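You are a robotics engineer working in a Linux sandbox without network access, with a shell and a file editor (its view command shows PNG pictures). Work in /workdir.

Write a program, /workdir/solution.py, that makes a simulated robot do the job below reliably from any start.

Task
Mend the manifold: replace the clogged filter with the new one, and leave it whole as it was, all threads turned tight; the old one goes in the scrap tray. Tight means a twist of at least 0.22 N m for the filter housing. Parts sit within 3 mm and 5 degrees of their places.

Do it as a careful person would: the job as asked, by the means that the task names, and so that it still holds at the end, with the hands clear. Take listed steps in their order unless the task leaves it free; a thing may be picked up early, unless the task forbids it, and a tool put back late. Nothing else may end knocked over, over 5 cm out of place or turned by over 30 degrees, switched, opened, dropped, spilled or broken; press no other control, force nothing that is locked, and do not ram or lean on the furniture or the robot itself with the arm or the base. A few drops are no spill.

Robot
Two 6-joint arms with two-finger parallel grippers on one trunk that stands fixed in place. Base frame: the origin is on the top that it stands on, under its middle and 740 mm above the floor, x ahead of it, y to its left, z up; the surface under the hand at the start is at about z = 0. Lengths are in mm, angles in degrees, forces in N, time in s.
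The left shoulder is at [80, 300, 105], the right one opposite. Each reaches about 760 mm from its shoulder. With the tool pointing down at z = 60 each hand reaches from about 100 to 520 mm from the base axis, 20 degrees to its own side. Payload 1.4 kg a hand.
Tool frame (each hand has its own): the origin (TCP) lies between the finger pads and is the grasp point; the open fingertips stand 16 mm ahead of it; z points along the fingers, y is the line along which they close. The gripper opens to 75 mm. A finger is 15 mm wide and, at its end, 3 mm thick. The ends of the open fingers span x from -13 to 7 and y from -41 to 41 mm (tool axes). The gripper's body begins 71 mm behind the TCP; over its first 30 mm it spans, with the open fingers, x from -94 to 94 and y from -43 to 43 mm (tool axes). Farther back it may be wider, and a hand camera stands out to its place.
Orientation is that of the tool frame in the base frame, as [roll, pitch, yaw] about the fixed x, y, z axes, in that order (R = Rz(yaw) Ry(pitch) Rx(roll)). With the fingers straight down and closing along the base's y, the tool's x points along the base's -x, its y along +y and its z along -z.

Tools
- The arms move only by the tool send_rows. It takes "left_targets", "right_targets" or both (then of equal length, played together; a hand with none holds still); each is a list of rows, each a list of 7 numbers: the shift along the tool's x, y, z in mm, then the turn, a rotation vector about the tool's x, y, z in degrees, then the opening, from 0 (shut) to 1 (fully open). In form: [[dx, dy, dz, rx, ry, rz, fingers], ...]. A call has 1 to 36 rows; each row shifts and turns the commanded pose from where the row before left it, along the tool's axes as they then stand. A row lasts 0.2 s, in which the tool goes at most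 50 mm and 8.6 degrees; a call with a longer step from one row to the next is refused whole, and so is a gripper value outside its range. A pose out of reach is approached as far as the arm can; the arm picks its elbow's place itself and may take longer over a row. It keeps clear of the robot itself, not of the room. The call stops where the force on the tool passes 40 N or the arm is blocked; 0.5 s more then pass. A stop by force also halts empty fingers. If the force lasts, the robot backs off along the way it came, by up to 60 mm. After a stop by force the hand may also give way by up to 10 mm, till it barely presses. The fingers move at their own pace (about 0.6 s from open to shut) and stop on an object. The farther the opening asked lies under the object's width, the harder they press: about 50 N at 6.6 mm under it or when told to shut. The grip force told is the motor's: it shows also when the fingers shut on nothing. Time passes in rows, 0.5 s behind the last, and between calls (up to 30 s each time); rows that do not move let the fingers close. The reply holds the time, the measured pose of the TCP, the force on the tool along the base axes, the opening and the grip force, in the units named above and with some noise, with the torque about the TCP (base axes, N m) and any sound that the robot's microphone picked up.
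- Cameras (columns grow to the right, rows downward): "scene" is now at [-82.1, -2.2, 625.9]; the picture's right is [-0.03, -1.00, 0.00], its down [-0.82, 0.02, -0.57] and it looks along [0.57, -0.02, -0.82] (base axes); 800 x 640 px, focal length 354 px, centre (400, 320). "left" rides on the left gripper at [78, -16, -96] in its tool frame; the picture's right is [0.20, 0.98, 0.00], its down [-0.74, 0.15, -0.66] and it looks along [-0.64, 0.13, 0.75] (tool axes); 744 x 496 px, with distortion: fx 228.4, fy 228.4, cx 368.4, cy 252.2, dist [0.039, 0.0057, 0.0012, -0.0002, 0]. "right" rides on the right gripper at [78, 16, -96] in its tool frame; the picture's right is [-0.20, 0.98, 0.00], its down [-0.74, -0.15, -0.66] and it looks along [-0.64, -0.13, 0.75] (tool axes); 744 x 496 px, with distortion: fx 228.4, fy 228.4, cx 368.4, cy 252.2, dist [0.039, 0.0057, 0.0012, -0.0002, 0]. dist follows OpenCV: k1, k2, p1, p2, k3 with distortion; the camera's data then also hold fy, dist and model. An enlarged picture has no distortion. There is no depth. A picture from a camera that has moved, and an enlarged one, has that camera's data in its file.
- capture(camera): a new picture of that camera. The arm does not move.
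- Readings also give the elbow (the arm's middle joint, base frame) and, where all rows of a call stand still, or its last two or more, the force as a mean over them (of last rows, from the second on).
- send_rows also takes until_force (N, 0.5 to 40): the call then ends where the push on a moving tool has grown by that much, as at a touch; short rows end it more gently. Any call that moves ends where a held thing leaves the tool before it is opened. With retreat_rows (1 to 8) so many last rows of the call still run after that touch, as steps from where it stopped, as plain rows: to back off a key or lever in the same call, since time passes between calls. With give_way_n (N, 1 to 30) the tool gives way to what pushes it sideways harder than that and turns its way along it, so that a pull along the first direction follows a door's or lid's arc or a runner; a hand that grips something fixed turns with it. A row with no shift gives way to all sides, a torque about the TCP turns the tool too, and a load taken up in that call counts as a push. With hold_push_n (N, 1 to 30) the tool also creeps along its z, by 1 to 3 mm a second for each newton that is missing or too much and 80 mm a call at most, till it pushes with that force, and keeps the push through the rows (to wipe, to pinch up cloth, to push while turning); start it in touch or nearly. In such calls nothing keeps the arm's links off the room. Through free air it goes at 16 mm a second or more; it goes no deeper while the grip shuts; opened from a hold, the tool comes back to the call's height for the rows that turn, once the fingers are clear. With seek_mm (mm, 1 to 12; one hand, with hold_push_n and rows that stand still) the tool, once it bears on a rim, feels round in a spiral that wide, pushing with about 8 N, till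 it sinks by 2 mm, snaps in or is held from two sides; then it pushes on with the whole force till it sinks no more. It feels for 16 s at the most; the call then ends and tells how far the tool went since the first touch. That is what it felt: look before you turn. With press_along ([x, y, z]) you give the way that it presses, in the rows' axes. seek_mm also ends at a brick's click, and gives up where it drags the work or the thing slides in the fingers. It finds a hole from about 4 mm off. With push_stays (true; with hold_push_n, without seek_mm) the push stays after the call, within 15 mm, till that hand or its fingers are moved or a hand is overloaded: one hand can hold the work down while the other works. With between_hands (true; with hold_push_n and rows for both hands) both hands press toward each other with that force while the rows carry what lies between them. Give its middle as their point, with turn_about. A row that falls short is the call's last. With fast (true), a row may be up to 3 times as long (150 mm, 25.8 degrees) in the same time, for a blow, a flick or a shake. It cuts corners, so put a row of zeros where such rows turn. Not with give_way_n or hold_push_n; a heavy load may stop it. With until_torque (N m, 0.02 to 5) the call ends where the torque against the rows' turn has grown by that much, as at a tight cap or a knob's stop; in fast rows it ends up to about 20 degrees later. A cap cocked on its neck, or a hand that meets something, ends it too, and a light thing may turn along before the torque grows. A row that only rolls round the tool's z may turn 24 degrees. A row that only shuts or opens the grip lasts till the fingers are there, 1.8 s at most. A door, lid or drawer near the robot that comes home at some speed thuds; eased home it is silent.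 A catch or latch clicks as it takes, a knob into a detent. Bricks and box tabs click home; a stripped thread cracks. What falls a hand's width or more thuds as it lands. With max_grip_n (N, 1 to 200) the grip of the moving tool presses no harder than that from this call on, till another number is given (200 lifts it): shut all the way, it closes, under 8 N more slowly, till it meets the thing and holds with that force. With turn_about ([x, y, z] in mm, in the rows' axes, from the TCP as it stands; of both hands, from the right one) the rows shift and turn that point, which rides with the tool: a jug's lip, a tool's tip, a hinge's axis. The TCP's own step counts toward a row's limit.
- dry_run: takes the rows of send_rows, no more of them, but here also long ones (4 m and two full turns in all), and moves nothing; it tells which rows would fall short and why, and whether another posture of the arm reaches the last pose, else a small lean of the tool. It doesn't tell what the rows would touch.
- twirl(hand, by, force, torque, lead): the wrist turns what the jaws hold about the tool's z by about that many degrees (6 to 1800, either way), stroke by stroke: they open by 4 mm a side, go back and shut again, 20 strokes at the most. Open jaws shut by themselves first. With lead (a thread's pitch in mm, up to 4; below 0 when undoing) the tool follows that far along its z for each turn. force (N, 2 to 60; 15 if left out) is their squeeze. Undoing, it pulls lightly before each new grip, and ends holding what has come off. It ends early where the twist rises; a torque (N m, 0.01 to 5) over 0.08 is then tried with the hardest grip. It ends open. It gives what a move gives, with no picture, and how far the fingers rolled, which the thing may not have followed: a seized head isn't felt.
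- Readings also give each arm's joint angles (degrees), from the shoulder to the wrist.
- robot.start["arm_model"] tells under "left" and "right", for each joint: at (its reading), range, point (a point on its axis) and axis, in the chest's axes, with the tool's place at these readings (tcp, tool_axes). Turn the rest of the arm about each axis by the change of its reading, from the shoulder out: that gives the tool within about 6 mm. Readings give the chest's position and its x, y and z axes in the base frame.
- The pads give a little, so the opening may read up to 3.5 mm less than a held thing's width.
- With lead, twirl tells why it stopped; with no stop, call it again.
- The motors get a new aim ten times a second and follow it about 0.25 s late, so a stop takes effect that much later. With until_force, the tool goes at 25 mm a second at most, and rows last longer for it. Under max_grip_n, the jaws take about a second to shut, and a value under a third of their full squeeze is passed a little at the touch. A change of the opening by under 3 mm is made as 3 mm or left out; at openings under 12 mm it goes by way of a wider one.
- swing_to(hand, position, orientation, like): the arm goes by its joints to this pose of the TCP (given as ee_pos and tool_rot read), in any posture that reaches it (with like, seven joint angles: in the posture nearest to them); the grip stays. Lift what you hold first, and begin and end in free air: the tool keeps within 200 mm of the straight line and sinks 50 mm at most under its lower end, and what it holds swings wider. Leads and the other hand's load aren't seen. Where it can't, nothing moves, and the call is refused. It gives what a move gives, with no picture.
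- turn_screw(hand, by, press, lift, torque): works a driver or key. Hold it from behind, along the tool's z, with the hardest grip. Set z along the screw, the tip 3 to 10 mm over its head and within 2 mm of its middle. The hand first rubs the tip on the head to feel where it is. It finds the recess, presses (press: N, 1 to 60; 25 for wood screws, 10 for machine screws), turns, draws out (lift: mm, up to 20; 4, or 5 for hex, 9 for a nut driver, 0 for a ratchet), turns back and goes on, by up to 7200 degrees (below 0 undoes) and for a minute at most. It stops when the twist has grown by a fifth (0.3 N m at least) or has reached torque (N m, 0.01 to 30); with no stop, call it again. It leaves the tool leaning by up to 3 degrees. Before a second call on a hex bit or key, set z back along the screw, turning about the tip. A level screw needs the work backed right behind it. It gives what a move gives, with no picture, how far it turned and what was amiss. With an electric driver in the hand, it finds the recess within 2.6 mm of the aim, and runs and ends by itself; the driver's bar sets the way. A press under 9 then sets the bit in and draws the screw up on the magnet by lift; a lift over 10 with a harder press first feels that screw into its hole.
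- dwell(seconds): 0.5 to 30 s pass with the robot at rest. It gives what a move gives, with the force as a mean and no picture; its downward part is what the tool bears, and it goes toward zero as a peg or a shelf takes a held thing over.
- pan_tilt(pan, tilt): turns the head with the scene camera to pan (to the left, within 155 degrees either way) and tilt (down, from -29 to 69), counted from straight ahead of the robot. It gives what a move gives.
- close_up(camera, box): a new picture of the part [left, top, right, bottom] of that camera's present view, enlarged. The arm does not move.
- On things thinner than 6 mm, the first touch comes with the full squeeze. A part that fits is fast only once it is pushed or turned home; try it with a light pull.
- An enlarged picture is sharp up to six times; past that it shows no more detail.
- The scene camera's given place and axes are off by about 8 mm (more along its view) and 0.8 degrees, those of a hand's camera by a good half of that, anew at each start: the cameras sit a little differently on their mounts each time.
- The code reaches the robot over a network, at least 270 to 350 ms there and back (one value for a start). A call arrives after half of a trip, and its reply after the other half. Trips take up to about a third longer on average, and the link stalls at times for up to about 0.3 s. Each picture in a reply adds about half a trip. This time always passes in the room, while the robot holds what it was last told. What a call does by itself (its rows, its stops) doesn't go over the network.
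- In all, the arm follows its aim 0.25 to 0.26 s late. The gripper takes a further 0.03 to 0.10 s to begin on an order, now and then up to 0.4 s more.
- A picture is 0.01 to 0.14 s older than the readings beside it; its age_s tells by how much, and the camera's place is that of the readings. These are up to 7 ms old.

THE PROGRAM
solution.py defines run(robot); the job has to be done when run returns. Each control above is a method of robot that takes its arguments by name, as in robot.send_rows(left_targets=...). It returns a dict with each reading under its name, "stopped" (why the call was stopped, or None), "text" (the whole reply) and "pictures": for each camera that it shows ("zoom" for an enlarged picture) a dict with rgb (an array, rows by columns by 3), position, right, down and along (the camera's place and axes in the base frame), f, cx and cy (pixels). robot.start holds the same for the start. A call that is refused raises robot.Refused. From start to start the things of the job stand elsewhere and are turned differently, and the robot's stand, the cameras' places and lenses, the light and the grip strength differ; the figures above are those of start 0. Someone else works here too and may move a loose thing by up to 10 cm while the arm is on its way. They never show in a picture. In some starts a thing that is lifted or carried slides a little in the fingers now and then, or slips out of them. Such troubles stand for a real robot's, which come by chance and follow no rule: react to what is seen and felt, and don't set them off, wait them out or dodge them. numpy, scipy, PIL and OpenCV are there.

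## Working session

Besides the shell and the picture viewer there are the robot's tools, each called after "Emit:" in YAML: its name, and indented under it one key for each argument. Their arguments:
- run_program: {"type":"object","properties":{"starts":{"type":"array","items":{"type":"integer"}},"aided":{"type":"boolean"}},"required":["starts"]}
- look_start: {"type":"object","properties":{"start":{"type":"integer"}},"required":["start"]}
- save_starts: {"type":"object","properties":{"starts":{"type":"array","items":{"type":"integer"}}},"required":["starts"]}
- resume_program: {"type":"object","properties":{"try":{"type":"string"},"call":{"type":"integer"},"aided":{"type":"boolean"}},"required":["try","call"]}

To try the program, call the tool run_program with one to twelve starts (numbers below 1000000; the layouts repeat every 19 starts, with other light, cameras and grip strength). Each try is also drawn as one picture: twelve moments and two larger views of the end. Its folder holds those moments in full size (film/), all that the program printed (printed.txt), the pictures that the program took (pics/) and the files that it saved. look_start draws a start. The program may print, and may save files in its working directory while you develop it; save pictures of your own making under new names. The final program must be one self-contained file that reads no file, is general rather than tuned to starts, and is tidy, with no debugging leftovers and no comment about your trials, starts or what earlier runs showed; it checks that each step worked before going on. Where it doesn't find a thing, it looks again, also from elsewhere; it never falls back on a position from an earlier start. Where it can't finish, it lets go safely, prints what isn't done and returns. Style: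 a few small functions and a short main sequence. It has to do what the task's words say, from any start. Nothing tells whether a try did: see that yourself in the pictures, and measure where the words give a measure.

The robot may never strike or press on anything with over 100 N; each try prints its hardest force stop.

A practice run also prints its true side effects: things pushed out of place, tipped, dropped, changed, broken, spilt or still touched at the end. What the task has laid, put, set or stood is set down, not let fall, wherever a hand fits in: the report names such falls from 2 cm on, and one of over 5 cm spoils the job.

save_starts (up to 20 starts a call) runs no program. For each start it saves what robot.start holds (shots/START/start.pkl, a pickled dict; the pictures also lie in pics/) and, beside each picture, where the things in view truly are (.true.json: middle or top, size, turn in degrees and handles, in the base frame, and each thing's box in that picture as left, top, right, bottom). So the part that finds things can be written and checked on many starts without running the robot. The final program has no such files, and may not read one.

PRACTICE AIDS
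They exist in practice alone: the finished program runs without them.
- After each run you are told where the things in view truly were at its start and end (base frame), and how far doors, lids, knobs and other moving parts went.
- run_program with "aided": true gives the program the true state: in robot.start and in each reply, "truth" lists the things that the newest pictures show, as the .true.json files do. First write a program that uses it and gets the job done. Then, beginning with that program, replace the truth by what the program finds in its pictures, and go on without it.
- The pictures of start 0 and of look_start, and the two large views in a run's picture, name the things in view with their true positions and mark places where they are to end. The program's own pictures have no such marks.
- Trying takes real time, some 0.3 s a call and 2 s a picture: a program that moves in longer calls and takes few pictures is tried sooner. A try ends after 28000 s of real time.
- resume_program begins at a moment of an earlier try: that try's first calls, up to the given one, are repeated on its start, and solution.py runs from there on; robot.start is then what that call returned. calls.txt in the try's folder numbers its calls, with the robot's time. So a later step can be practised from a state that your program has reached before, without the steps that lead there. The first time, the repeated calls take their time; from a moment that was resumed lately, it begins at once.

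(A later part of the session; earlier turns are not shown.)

```bash
cd /workdir; ls; wc -l *.py
```

```text
__pycache__
arm.py
bench.py
build.sh
data
dev.py
dev0.py
e1.py
e2.py
e3.py
e4.py
e5.py
geom.py
hand.py
head.py
job.py
kin.py
main.py
models.py
mont.py
off.py
ov.py
pics
runs
shapes.py
shots
show_truth.py
solution.py
start0
t1.py
t10.py
t11.py
t2.py
t3.py
t4.py
t5.py
t6.py
t7.py
t8.py
t9.py
things.py
tmp
vision.py
    40 arm.py
    95 bench.py
    44 dev.py
    44 dev0.py
    16 e1.py
    33 e2.py
    13 e3.py
    33 e4.py
    17 e5.py
    49 geom.py
   111 hand.py
     9 head.py
   176 job.py
    35 kin.py
    57 main.py
    18 models.py
     8 mont.py
    57 off.py
    18 ov.py
    40 shapes.py
     7 show_truth.py
   880 solution.py
    30 t1.py
    21 t10.py
    20 t11.py
     6 t2.py
    32 t3.py
    21 t4.py
    24 t5.py
    36 t6.py
    12 t7.py
    20 t8.py
    17 t9.py
    79 things.py
   162 vision.py
  2280 total
```

```bash
cd /workdir; cat head.py geom.py shapes.py models.py vision.py things.py
```

```text
"""Changes the manifold's filter: housing off, stopper and old filter out, new filter and stopper in, housing on."""
from operator import itemgetter

import cv2
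import numpy as np
from scipy.ndimage import distance_transform_edt, maximum_filter
from scipy.optimize import least_squares
from scipy.spatial import ConvexHull
from scipy.spatial.transform import Rotation

# ---------------------------------------------------------------- poses (4 x 4, mm and degrees)

UP = np.array([0., 0., 1.])


def pose(at=(0, 0, 0), turn=(0, 0, 0)):
    T = np.eye(4)
    T[:3, :3], T[:3, 3] = Rotation.from_rotvec(np.array(turn, float), degrees=True).as_matrix(), at
    return T


def apply(T, points):
    return np.asarray(points, float) @ T[:3, :3].T + T[:3, 3]


def rotvec(T):
    return Rotation.from_matrix(T[:3, :3]).as_rotvec(degrees=True)


def nudged(T, shift=(0, 0, 0), turn=(0, 0, 0), about=None):
    """T turned about a point (its own origin by default) and shifted, along the base axes."""
    about = T[:3, 3] if about is None else about
    return pose(about + shift, turn) @ pose(-about) @ T


def swing(a, b):
    """The shortest turn that takes the unit vector a to b."""
    axis = np.cross(a, b)
    return axis * np.degrees(np.arctan2(norm(axis), a @ b)) / max(norm(axis), 1e-9)


def heading(v):
    return np.degrees(np.arctan2(v[1], v[0]))


inv, norm, first = np.linalg.inv, np.linalg.norm, itemgetter(0)



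def camera_pose(picture):
    T = pose(picture["position"])
    T[:3, :3] = Rotation.from_matrix(np.transpose([picture[key] for key in ("right", "down", "along")])).as_matrix()
    return T


def squared(grip):
    """A round part's pose in the tool's frame, spun about its axis so that its y is nearest the tool's."""
    return grip @ pose(turn=(heading(grip[1, :3]) - 90) * UP)

# ---------------------------------------------------------------- shapes
# A model is a list of convex solids (points, tint). The tint weighs red, green and blue so that the solid
# stands out from its surroundings; METAL takes any edge, and None marks a solid that only hides others.

BLUE, YELLOW, RED, DARK, METAL = (-1, 0, 1), (1, 0, -1), (1, -1, 0), (-.4, -.4, -.4), (0, 0, 0)


def turned(tint, *profile):
    """A solid of revolution about z through the given (radius, height) pairs."""
    a = np.linspace(0, 2 * np.pi, 36, endpoint=False)
    return np.concatenate([np.c_[r * np.cos(a), r * np.sin(a), 0 * a + z] for r, z in profile]), tint


def boxed(tint, *levels):
    """A solid through rectangles (x from, x to, y from, y to, height)."""
    return np.array([(x, y, z) for x0, x1, y0, y1, z in levels for x in (x0, x1) for y in (y0, y1)], float), tint


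def placed(model, T):
    return [(apply(T, points), tint) for points, tint in model]


def cover(model):
    return [(points, None) for points, _ in model]


def corners(model):
    return np.concatenate([points for points, _ in model])


def middle(model):
    points = corners([solid for solid in model if solid[1] is not None])
    return (points.min(0) + points.max(0)) / 2


def faces(points):
    """The planes that bound a solid: outward normals and offsets."""
    planes = ConvexHull(points).equations
    return planes[:, :3], planes[:, 3]


def fingers(width):
    """The two fingertips, and the rest of the fingers as covers, in the tool's frame."""
    return [solid for y, k in ((-width / 2, -1), (width / 2, 1)) for solid in (
        boxed(DARK, (-7, 4, y, y + 2.9 * k, 16), (-24.5, 4.3, y, y + 6.3 * k, -4)),
        boxed(None, (-25, 5, y - 0.5 * k, y + 7 * k, -2), (-25, 20, y, y + 30 * k, -60)))]


BRASS, BOLT = [turned(YELLOW, (9.5, 45), (9.5, 53.4)), turned(YELLOW, (6.2, 53.4), (6.2, 69.1))], [turned(YELLOW, (4.4, 12), (4.4, 17))]
BODY = [boxed(BLUE, (-79.8, 79.8, -59.3, 59.3, 1), (-79.8, 79.8, -59.3, 59.3, 11.7)),
        boxed(METAL, (-44.5, 44.5, -30.8, 30.8, 11.7), (-44.5, 44.5, -30.8, 30.8, 50.2)),
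        *(solid for k in (-90, 90) for solid in placed(BRASS, pose((0, 0, 31), (0, k, 0)))),
        *(solid for x in (-62.6, 62.6) for y in (-42.4, 42.4) for solid in placed(BOLT, pose((x, y, 0))))]
POST = [turned(METAL, (18.7, 50.5), (18.7, 65.5)), turned(METAL, (8.6, 65.5), (8.6, 112), (3.9, 121))]
SHELL = [turned(DARK, (24.7, 0), (24.7, 12), (22.6, 60)), turned(DARK, (25, 60), (25, 98), (21.9, 104))]
PLUG = [turned(RED, (7.2, 0), (9, 3), (9, 9)), turned(RED, (13.5, 9), (13.5, 20.4), (13, 21))]
BASIN = [boxed(RED, *((-x, x, -y, y, z) for x, y in ((75, 50), (72, 57), (65, 60)) for z in (1, 30)))]
# ---------------------------------------------------------------- seeing

CELL = 4.
TABLE = np.moveaxis(np.mgrid[-40:620:CELL, -640:640:CELL, 0:1][..., 0], 0, -1)


class View:
    """A picture with its camera, which may be moved from its given place."""

    def __init__(self, picture, moved=np.eye(4)):
        self.rgb = picture["rgb"].astype(np.float32)
        self.eye = apply(moved, picture["position"])
        self.axes = np.array([picture["right"], picture["down"], picture["along"]]) @ moved[:3, :3].T
        self.f, self.centre = picture["f"], np.array([picture["cx"], picture["cy"]]) - 0.5
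        self.bulge = picture.get("dist", (0, 0))[:2]
        self.size = np.array(self.rgb.shape[1::-1])
        self.smooth = {}

    def stretch(self, xy):
        r2 = np.minimum((xy ** 2).sum(-1, keepdims=True), 5)
        return 1 + self.bulge[0] * r2 + self.bulge[1] * r2 ** 2

    def depth(self, point):
        return max((point - self.eye) @ self.axes[2], 50)

    def project(self, points):
        d = (points - self.eye) @ self.axes.T
        xy = d[..., :2] / np.maximum(d[..., 2:], 5)
        return self.centre + self.f * xy * self.stretch(xy)

    def ray(self, uv):
        """The step along the sight line of a pixel that leads 1 mm deeper."""
        xy = flat = (uv - self.centre) / self.f
        for _ in range(6):
            xy = flat / self.stretch(xy)
        return np.append(xy, 1) @ self.axes

    def box(self, points, margin):
        """The part of the picture, at least a sixth as wide, that holds points with a margin (mm) around them."""
        uv = self.project(points).clip(0, self.size)
        span = np.ptp(uv, axis=0) + 2 * margin * self.f / self.depth(points.mean(0))
        size = self.size * np.clip((span / self.size).max(), 1 / 6, 1)
        corner = ((uv.min(0) + uv.max(0) - size) / 2).clip(0, self.size - size)
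        return [int(c) for c in (*corner, *(corner + size))]

    def hues(self, height=0.):
        """The table seen from above, at a height: red and blue against green, and brightness, less the bare table's."""
        uv = self.project(TABLE + height * UP).astype(np.float32)
        red, green, blue = np.moveaxis(np.log(10 + cv2.remap(self.rgb, uv, None, cv2.INTER_LINEAR)), -1, 0)
        hues = np.stack([red - green, blue - green, green], -1)
        shown = ((uv > 1) & (uv < self.size - 2)).all(-1)
        inner = shown & (np.abs(TABLE[..., :2] - (250, 0)) < (200, 400)).all(-1)
        return np.where(shown[..., None], hues - np.median(hues[inner], 0), 5)

    def contrast(self, uv, normals, tints, blur):
        """By how much the inner side of an outline at uv has more of its tint than the outer side."""
        if blur not in self.smooth:
            self.smooth[blur] = cv2.GaussianBlur(self.rgb, (0, 0), 0.7 * blur)
        inner, outer = (cv2.remap(self.smooth[blur], (uv + s * blur * normals).astype(np.float32), None,
                                  cv2.INTER_LINEAR, borderMode=cv2.BORDER_REPLICATE) for s in (-1, 1))
        hue = (np.log((inner + 10) / (outer + 10)) * tints).sum(-1)
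        return 0.6 * norm(inner - outer, axis=-1) * np.where(tints.any(-1), np.tanh(hue / 0.15), 0.5)


def crossed(eye, spots, points):
    """Where the sight lines to spots enter a solid, as a share of the way there (infinite if they miss it)."""
    normals, offsets = faces(points)
    rate = (spots - eye) @ normals.T + 1e-9
    crossing = -(normals @ eye + offsets + 0.3) / rate
    entry = np.where(rate < 0, crossing, 0).max(1)
    return np.where(entry < np.where(rate > 0, crossing, np.inf).min(1), entry, np.inf)


def outline(view, solids, spacing):
    """Points, outward normals in the picture and tints along the visible outlines of solids."""
    found, owners = [], []
    for i, (points, tint) in enumerate(solids):
        if tint is not None:
            uv = view.project(points)
            ring = cv2.convexHull(uv.astype(np.float32), returnPoints=False)[:, 0]
            ring = np.append(ring, ring[0])
            sides = np.diff(uv[ring], axis=0)
            lengths = norm(sides, axis=1) + 1e-9
            run = np.append(0, np.cumsum(lengths))
            at = np.arange(spacing / 2, min(run[-1], 6000), spacing)
            normals = (sides[:, ::-1] * [1, -1] / lengths[:, None])[np.searchsorted(run, at) - 1]
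            spots = np.stack([np.interp(at, run, c) for c in points[ring].T], 1)
            found.append(np.c_[spots, normals, np.tile(tint, (len(at), 1))])
            owners += [i] * len(at)
    spots, normals, tints = np.split(np.concatenate(found), [3, 5], axis=1)
    pixels = view.project(spots)
    seen = ((pixels > 4) & (pixels < view.size - 5)).all(1)
    for i, (points, tint) in enumerate(solids):
        rest = seen & (np.array(owners) != i)
        blends = (tints[rest] == tint).all(1) & (tint != METAL)
        seen[rest] = crossed(view.eye, spots[rest], points) >= np.where(blends, np.inf, 1)
    return spots[seen], normals[seen], tints[seen]


def edges(view, spots, normals, tints, reach):
    """For each outline point, the nearest clear edge along its normal: pixel, offset and weight."""
    offsets, uv = np.linspace(-reach, reach, 25), view.project(spots)
    strength = view.contrast(uv[:, None] + offsets[:, None] * normals[:, None], normals[:, None], tints[:, None],
                             max(1, round(reach / 6)))
    before, peak, after = strength[:, :-2], strength[:, 1:-1], strength[:, 2:]
    weight = np.tanh(peak / 15) * (peak > np.maximum(before, after).clip(0))
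    offset = offsets[1:-1] + (after - before) / np.maximum(2 * peak - before - after, 1e-3) * reach / 24
    best = np.arange(len(uv)), (weight * np.abs(peak) ** 0.3 * np.exp(-2 * (offsets[1:-1] / reach) ** 2)).argmax(1)
    offset = offset[best].clip(-reach, reach)
    return uv + offset[:, None] * normals, offset, weight[best]


def slide(view, model, T, doubt, covers):
    """How well a model's outline can lie on edges when it is shifted across the view by up to doubt, and that pose."""
    about = apply(T, middle(model))
    depth, uv = view.depth(about), view.project(about)
    scale = view.f / depth
    spots, normals, tints = outline(view, placed(model, T) + covers, max(2, 3.5 * scale))
    line = np.linspace(-doubt, doubt, 31) * scale
    shifts = np.stack(np.meshgrid(line, line), -1).reshape(-1, 2)
    if len(spots) < 6:
        return 0, T
    strength = view.contrast(view.project(spots) + shifts[:, None], normals, tints, max(1, round(doubt * scale / 15)))
    scores = np.tanh(strength / 25).sum(1) / (len(spots) + 5) * (1 - 0.15 * (norm(shifts, axis=1) / line[-1]) ** 2)
    return scores.max(), nudged(T, depth * (view.ray(uv + shifts[scores.argmax()]) - view.ray(uv)))


def refine(view, model, guess, doubt, lean, covers):
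    """The share of a model's outline that lies on edges once it is drawn onto them, and that pose."""
    T, centre = guess, middle(model)
    scale = view.f / view.depth(apply(T, centre))
    for reach in np.maximum(min(doubt, 8) * np.array([1, .7, .4, .25, .12, 0, 0]) * scale, 2.5):
        spots, normals, tints = outline(view, placed(model, T) + covers, np.clip(1.5 * scale, 2, 6))
        if len(spots) < 12:
            return 0, guess
        about = apply(T, centre)
        targets, offset, weight = edges(view, spots, normals, tints, reach)

        def misfit(x):
            move = nudged(np.eye(4), x[:3], x[3:], about)
            gap = ((view.project(apply(move, spots)) - targets) * normals).sum(1) / (0.25 * reach)
            return np.r_[weight * gap / np.sqrt(1 + np.abs(gap)) / (1 + gap ** 2) ** 0.2,
                         (apply(move, about) - apply(guess, centre)) / 8, 2 * rotvec(move @ T @ inv(guess)) / lean]

        x = least_squares(misfit, np.zeros(6), max_nfev=12, ftol=1e-3).x
        T = nudged(T, x[:3], x[3:], about)
    return float(np.mean(weight * np.exp(-(offset / max(1.8, 0.45 * scale)) ** 4))), T


def fit(view, model, guesses, doubt, lean=5., covers=()):
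    """How well a model shows in a picture (0 to 1) and its pose there.

    doubt (mm) and lean (degrees) tell how far off the guesses may be; covers are solids that may hide it.
    """
    covers, tries = list(covers), []
    for T in guesses:
        sight = apply(T, middle(model)) - view.eye
        for deeper in (0,) if doubt < 0.07 * norm(sight) else (0, -0.5 * doubt, 0.5 * doubt):
            tries.append(slide(view, model, nudged(T, deeper * sight / norm(sight)), doubt, covers))
    tries = sorted(tries, key=first, reverse=True)[:3]
    best = max((refine(view, model, T, doubt, lean, covers) for _, T in tries), key=first)
    return max(best, fit(view, model, best[1:], doubt / 2, lean, covers), key=first) if doubt > 20 else best

# ---------------------------------------------------------------- the things


class Mishap(Exception):
    """A step did not go as meant; it may be tried again after a new look."""


class Stuck(Exception):
    """The job cannot be finished."""


class Thing:
    """Something on the table: its model, its hue (as in View.hues), the size of that colour, and its last seen pose."""

    def __init__(self, name, model, hue, size):
        self.name, self.model, self.hue, self.size, self.pose = name, model, np.array(hue), size, None

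    def rests(self):
        return [pose(turn=yaw * UP) for yaw in range(0, 180, 15)]

    def rest_at(self, spot, attitude):
        """The pose with the given attitude, its middle over spot and its lowest point at spot's height."""
        points = corners(placed(self.model, attitude))
        return pose(spot - [*apply(attitude, middle(self.model))[:2], points[:, 2].min()]) @ attitude

    def settle(self, T, eye):
        """Takes the pose T, as seen from eye; what is nearly flat on the table is taken to be so."""
        axis, centre = T[:3, 2], apply(T, middle(self.model))
        level = UP * np.sign(axis[2]) if abs(axis[2]) > 0.7 else axis * (1, 1, 0) / norm(axis[:2])
        if axis @ level > 0.98:
            T = nudged(T, turn=swing(axis, level), about=centre)
        foot = corners(placed(self.model, T))[:, 2].min()
        self.pose = nudged(T, (centre - eye) / (eye - centre)[2] * (foot - np.clip(foot, 0, 8))) if foot < 25 else T


class Part(Thing):
    """A round part, its foot at its origin, that belongs on the manifold.

    seat: the height of its foot there; stops: heights at which it is lined up on its way down;
    hold, bite: the height on its axis that is gripped, and how far ahead of the TCP; squeeze: the grip in N.
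    """

    def __init__(self, name, model, hue, size, seat, stops, hold, bite, squeeze):
        super().__init__(name, model, hue, size)
        self.seat, self.stops, self.hold, self.bite, self.squeeze = seat, stops, hold, bite, squeeze
        self.width, self.length = np.ptp(corners(model), axis=0)[1:]

    def rests(self):
        lying = [pose(turn=yaw * UP) @ pose(turn=(0, 90, 0)) for yaw in range(0, 360, 20)]
        return [pose(), pose(turn=(0, 180, 0))] + lying


class Filter(Part):
    """A filter looks alike from both ends: the upper or the far end counts as its top at first, and stays so."""

    def __init__(self, name, ends, mesh, hue, size):
        model = [turned(ends, (13.5, 0), (13.5, 9)), turned(mesh, (13, 9), (13, 61)), turned(ends, (13.5, 61), (13.5, 70)),
                 turned(DARK, (9.4, 0), (9.4, 0.1)), turned(DARK, (9.4, 69.9), (9.4, 70))]
        super().__init__(name, model, hue, size, seat=66, stops=(130,), hold=56, bite=5, squeeze=20)

    def settle(self, T, eye):
        top = UP if abs(T[2, 2]) > 0.7 else (1, 0, 0) if self.pose is None else self.pose[:3, 2] - (0.1, 0, 0)
        super().settle(T if T[:3, 2] @ top > 0 else T @ pose(self.length * UP, (0, 180, 0)), eye)


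class Manifold(Thing):
    """The manifold with the parts that sit on it."""

    def __init__(self, *stack):
        super().__init__("manifold", None, (-0.24, 0.13, -0.6), 110)
        self.carry(stack)

    def seat(self, part):
        return self.pose @ pose(part.seat * UP)

    def carry(self, stack):
        self.stack = list(stack)
        self.model = BODY + POST + [solid for part in self.stack for solid in placed(part.model, pose(part.seat * UP))]
```

```bash
cd /workdir; cat arm.py hand.py bench.py
```

```text
def tool(azimuth, tilt):
    """The tool pointing down, its fingertips swung out toward azimuth by tilt; the camera is on the other side."""
    return pose(turn=azimuth * UP) @ pose(turn=(0, 180 - tilt, 0))


class Arm:
    """The joints of one arm."""

    def __init__(self, start, side):
        model, moving = start["arm_model"][side], [0, 1, 3, 4, 5, 6]
        self.zero, self.limits, self.axes, self.points = (
            np.array(model[key], float)[moving] for key in ("at", "range", "axis", "point"))
        self.points += start["chest position"]
        self.tool = pose(np.add(model["tcp"], start["chest position"]))
        self.tool[:3, :3] = np.transpose(model["tool_axes"])
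        self.base = self.points[0] * [1, 1, 0]

    def margin(self, T):
        """How many degrees the joints stay inside their limits with the tool at T (below 0: out of reach)."""
        turns = np.array([heading(T[:3, 3] - self.base), 0, 0, 0, 0, 0])
        for _ in range(25):
            M, lines = np.eye(4), []
            for axis, point, turn in zip(self.axes, self.points, turns):
                lines.append((M[:3, :3] @ axis, apply(M, point)))
                M = M @ nudged(np.eye(4), turn=turn * axis, about=point)
            M = M @ self.tool
            gap = np.r_[T[:3, 3] - M[:3, 3], 3 * rotvec(T @ inv(M))]
            if norm(gap) < 1:
                return np.min((self.limits.T - self.zero - turns) * [[-1], [1]])
            rates = np.array([np.r_[np.radians(np.cross(a, M[:3, 3] - p)), 3 * a] for a, p in lines])
            step = np.linalg.solve(rates @ rates.T + 0.05 * np.eye(6), rates @ gap)
            turns += step * min(1, 35 / np.abs(step).max())
        return -90.

    def highest(self, T, rise):
        """T raised by rise, or by as much of it as the arm reaches."""
        while rise > 0 and self.margin(nudged(T, rise * UP)) < 3:
            rise -= 5
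        return nudged(T, max(rise, 0) * UP)


class Hand(Arm):
    """An arm with its gripper and camera. Its poses are in the frame of its own readings."""

    def __init__(self, robot, side):
        super().__init__(robot.start, side)
        self.robot, self.side, self.opening, self.held, self.grip = robot, side, 1., None, None
        self.read(robot.start)
        self.aim, self.first_pose, self.camera = self.pose, self.pose, robot.start["pictures"][side]
        self.lens_shift, self.lens_quality, self.offset = np.zeros(3), 0, np.zeros(3)
        outward = 25 if side == "left" else -25
        self.home = pose(self.base + apply(pose(turn=outward * UP), (200, 0, 160))) @ tool(outward, 10)

    def read(self, reply):
        self.pose = pose(reply[f"{self.side}_ee_pos"])
        self.pose[:3, :3] = Rotation.from_euler("xyz", reply[f"{self.side}_tool_rot"], degrees=True).as_matrix()
        self.width, self.twist = reply[f"{self.side}_gripper_width"], reply[f"{self.side}_moment"][2]

    def finish(self, reply, aim):
        """Takes in the reply to a move; tells whether it ran to its end."""
        self.read(reply)
        short = reply["stopped"] or "out of reach" in reply["text"]
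        self.aim = self.pose if short else aim
        if self.held and self.width < self.held.width - 8:
            part, self.held = self.held, None
            raise Mishap(f"the {part.name} slipped out of the fingers")
        return not short

    def move(self, aim, pace=25., **options):
        """Takes the commanded pose straight to aim, by at most pace (mm, or thirds of a degree) a row."""
        shift, turn = aim[:3, 3] - self.aim[:3, 3], rotvec(inv(self.aim) @ aim)
        count = min(36, 1 + int(max(norm(shift), 3 * norm(turn)) / pace))
        rows = [[*(shift @ (self.aim @ pose(turn=turn * i / count))[:3, :3] / count), *(turn / count), self.opening]
                for i in range(count)]
        return self.finish(self.robot.send_rows(**{f"{self.side}_targets": np.array(rows).tolist()}, **options), aim)

    def shift(self, by, pace=20.):
        return self.move(nudged(self.aim, by), pace)

    def reach(self, T, within=1., pace=20.):
        """Brings the measured pose to T, making up for sag and friction."""
        for _ in range(3):
            shift, turn = T[:3, 3] - self.pose[:3, 3], rotvec(T @ inv(self.pose))
            if max(norm(shift), norm(turn)) < within:
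                return
            if not self.move(nudged(self.aim, shift, turn), pace):
                raise Mishap(f"the {self.side} hand was held up")

    def travel(self, T):
        """Swings through free air to T."""
        angles = Rotation.from_matrix(T[:3, :3]).as_euler("xyz", degrees=True)
        if not self.finish(self.robot.swing_to(hand=self.side, position=T[:3, 3].tolist(), orientation=angles.tolist()), T):
            raise Mishap(f"the {self.side} hand was held up")

    def open(self, width=75.):
        self.held, self.opening = None, min(width / 75, 1)
        self.move(self.aim)

    def shut_on(self, part):
        self.opening = 0.
        self.move(self.aim, max_grip_n=part.squeeze)
        if not -6 < self.width - part.width < 3:
            raise Mishap(f"the fingers missed the {part.name}")
        self.held = part

    def touch_down(self, depth):
        """Goes down in steps, by depth at most, till the hand stays behind its command."""
        lag = self.pose[2, 3] - self.aim[2, 3]
        for _ in range(int(depth / 4)):
            if not self.shift(-4 * UP) or self.pose[2, 3] - self.aim[2, 3] > lag + 5:
                return self.shift(3 * UP)
        raise Mishap("nothing bore the part where it was to be set down")

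    def view(self, points, margin):
        """An enlarged picture of points from this hand's camera; the hand's pose is renewed with it."""
        now = self.pose @ pose(-self.lens_shift) @ inv(self.first_pose)
        box = View(self.camera, now).box(points, margin)
        picture = self.robot.close_up(camera=self.side, box=box)["pictures"]["zoom"]
        self.pose = camera_pose(picture) @ inv(camera_pose(self.camera)) @ self.first_pose
        return View(picture, pose(-self.pose[:3, :3] @ self.lens_shift))

    def covers(self):
        return placed(cover(fingers(self.width + 2 * bool(self.held))), self.pose)

    def calibrate(self):
        """Finds how far the camera sits off its given place, from where it sees the fingertips."""
        model = fingers(self.width)
        view = self.view(apply(self.pose, corners(model[::2])), 15)
        quality, T = fit(view, model, [self.pose], 18, lean=0.1)
        if quality > self.lens_quality:
            self.lens_quality, self.lens_shift = quality, self.lens_shift + (inv(self.pose) @ T)[:3, 3]

    def see(self, thing, guess, doubt):
        """The pose of a thing that is expected near guess."""
        view = self.view(apply(guess, corners(thing.model)), doubt + 5)
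        quality, T = fit(view, thing.model, [guess], doubt, covers=self.covers())
        if quality < SURE:
            raise Mishap(f"the {thing.name} is not where it was")
        return T

    def see_held(self, view=None):
        """Renews the pose of the held part in the fingers."""
        part = self.held
        view = view or self.view(apply(self.pose @ self.grip, corners(part.model)), 15)
        for doubt in (5, 15):
            quality, T = fit(view, part.model, [self.pose @ self.grip], doubt, doubt, self.covers())
            if quality > SURE:
                self.grip = squared(inv(self.pose) @ T)
                return
        raise Mishap(f"the {part.name} sits badly in the fingers")

# ---------------------------------------------------------------- the bench: finding things and making room

SURE = 0.45


def blobs(view, thing):
    """Places on the table that have a thing's colour and size, the likeliest first."""
    height = min(thing.size / 2, 12)
    spread = max(0.45 * norm(thing.hue[:2]), 0.08)
    like = np.exp(-(((view.hues(height) - thing.hue) / (spread, spread, 0.7)) ** 2).sum(-1))
    near, around = (cv2.GaussianBlur(like, (0, 0), k * thing.size / CELL) for k in (0.3, 0.9))
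    score = near - around
    peaks = (score == maximum_filter(score, int(1.5 * max(thing.size, 30) / CELL))) & (score > 0.03)
    return TABLE[peaks][np.argsort(-score[peaks])[:6]] + height * UP


class Bench:
    """The robot and the things of the job."""

    def __init__(self, robot):
        self.robot, self.hands = robot, [Hand(robot, "left"), Hand(robot, "right")]
        self.housing = Part("housing", SHELL, (-0.03, 0.07, -1.1), 55, 52, (160, 76), 72, 0, 40)
        self.stopper = Part("stopper", PLUG, (0.75, -0.65, -0.3), 26, 127, (150, 140), 20, 9, 20)
        self.old = Filter("old filter", YELLOW, YELLOW, (0.09, -0.24, -0.25), 34)
        self.new = Filter("new filter", BLUE, None, (-0.22, 0.42, -0.1), 20)
        self.manifold = Manifold(self.old, self.stopper, self.housing)
        self.tray = Thing("scrap tray", BASIN, (0.94, -0.07, -0.6), 130)
        self.scene = None

    def solids(self, *but):
        """All that is known to be on the table, but for some things."""
        things = {self.manifold, self.tray, self.housing, self.stopper, self.old, self.new} - {*but, *self.manifold.stack}
        return [solid for thing in things if thing.pose is not None for solid in placed(thing.model, thing.pose)]

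    def go_over(self, hand, T):
        """Takes a hand to T: up, across over all things, and down. The other hand makes way first."""
        if norm(hand.aim - T) < 1:
            return
        for other in self.hands:
            if other is not hand and T is not hand.home:
                self.go_over(other, other.home)
        level = self.safe_level(hand, T)
        start, end = (hand.highest(P, level - P[2, 3]) for P in (hand.pose, T))
        if start[2, 3] - hand.pose[2, 3] > 5:
            hand.shift((start - hand.pose)[:3, 3])
        hand.travel(end)
        if end[2, 3] - T[2, 3] > 1:
            hand.move(T)

    def safe_level(self, hand, T):
        """The height at which a hand, with what it holds, passes over the things between it and T."""
        below = hand.pose[2, 3] - apply(hand.pose @ hand.grip, corners(hand.held.model))[:, 2].min() if hand.held else 20
        points = corners(self.solids(hand.held) or BODY)
        bearings = [heading(P[:3, 3] - hand.base) for P in (hand.pose, T)]
        angles = heading((points - hand.base).T)
        near = (angles > min(bearings) - 25) & (angles < max(bearings) + 25)
        return points[near, 2].max(initial=30) + below + 30

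    def views(self):
        """Pictures of the table, each with its camera's name: from the head first, then from the hands."""
        for hand in self.hands:
            self.go_over(hand, hand.home)
        self.scene = View(self.robot.capture(camera="scene")["pictures"]["scene"])
        yield "scene", self.scene

    def find(self, thing):
        """Looks for a thing all over the table."""
        for camera, view in self.views():
            best = 0, None
            for spot in blobs(view, thing):
                guesses = [thing.rest_at(spot * (1, 1, 0), rest) for rest in thing.rests()]
                points = np.concatenate([apply(T, corners(thing.model)) for T in guesses])
                zoom = View(self.robot.close_up(camera=camera, box=view.box(points, 30))["pictures"]["zoom"])
                best = max(best, fit(zoom, thing.model, guesses, 42, lean=10), key=first)
                if best[0] > SURE + 0.15:
                    break
            if best[0] > SURE:
                return thing.settle(best[1], view.eye)
        raise Stuck(f"the {thing.name} is not to be seen")

    def free_spot(self, part, *hands):
        """A bare place on the table, easy to reach for these hands and clear of the other things."""
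        hues = cv2.medianBlur(self.scene.hues().astype(np.float32), 5)
        bare = (norm(hues[..., :2], axis=-1) < 0.09) & (np.abs(hues[..., 2] + 0.25) < 0.75)
        for points, _ in self.solids(part):
            cells = (points[:, 1::-1] - TABLE[0, 0, 1::-1]) / CELL
            bare &= cv2.fillConvexPoly(np.ones(bare.shape, np.uint8), cv2.convexHull(cells.astype(np.int32)), 0) > 0
        x, away = TABLE[..., 0], TABLE - self.manifold.pose[:3, 3]
        score = np.minimum(CELL * distance_transform_edt(bare), 45 + part.width / 2)
        score -= 0.03 * norm(away, axis=-1) + np.maximum(np.abs(x - 240) - 100, 0)
        for hand in hands:
            score -= 0.5 * np.maximum(np.abs(norm(TABLE - hand.base, axis=-1) - 290) - 80, 0)
            score -= 0.2 * np.maximum(80 - away[..., 1] * np.sign(hand.base[1]), 0)
        return TABLE.reshape(-1, 3)[score.argmax()]
```

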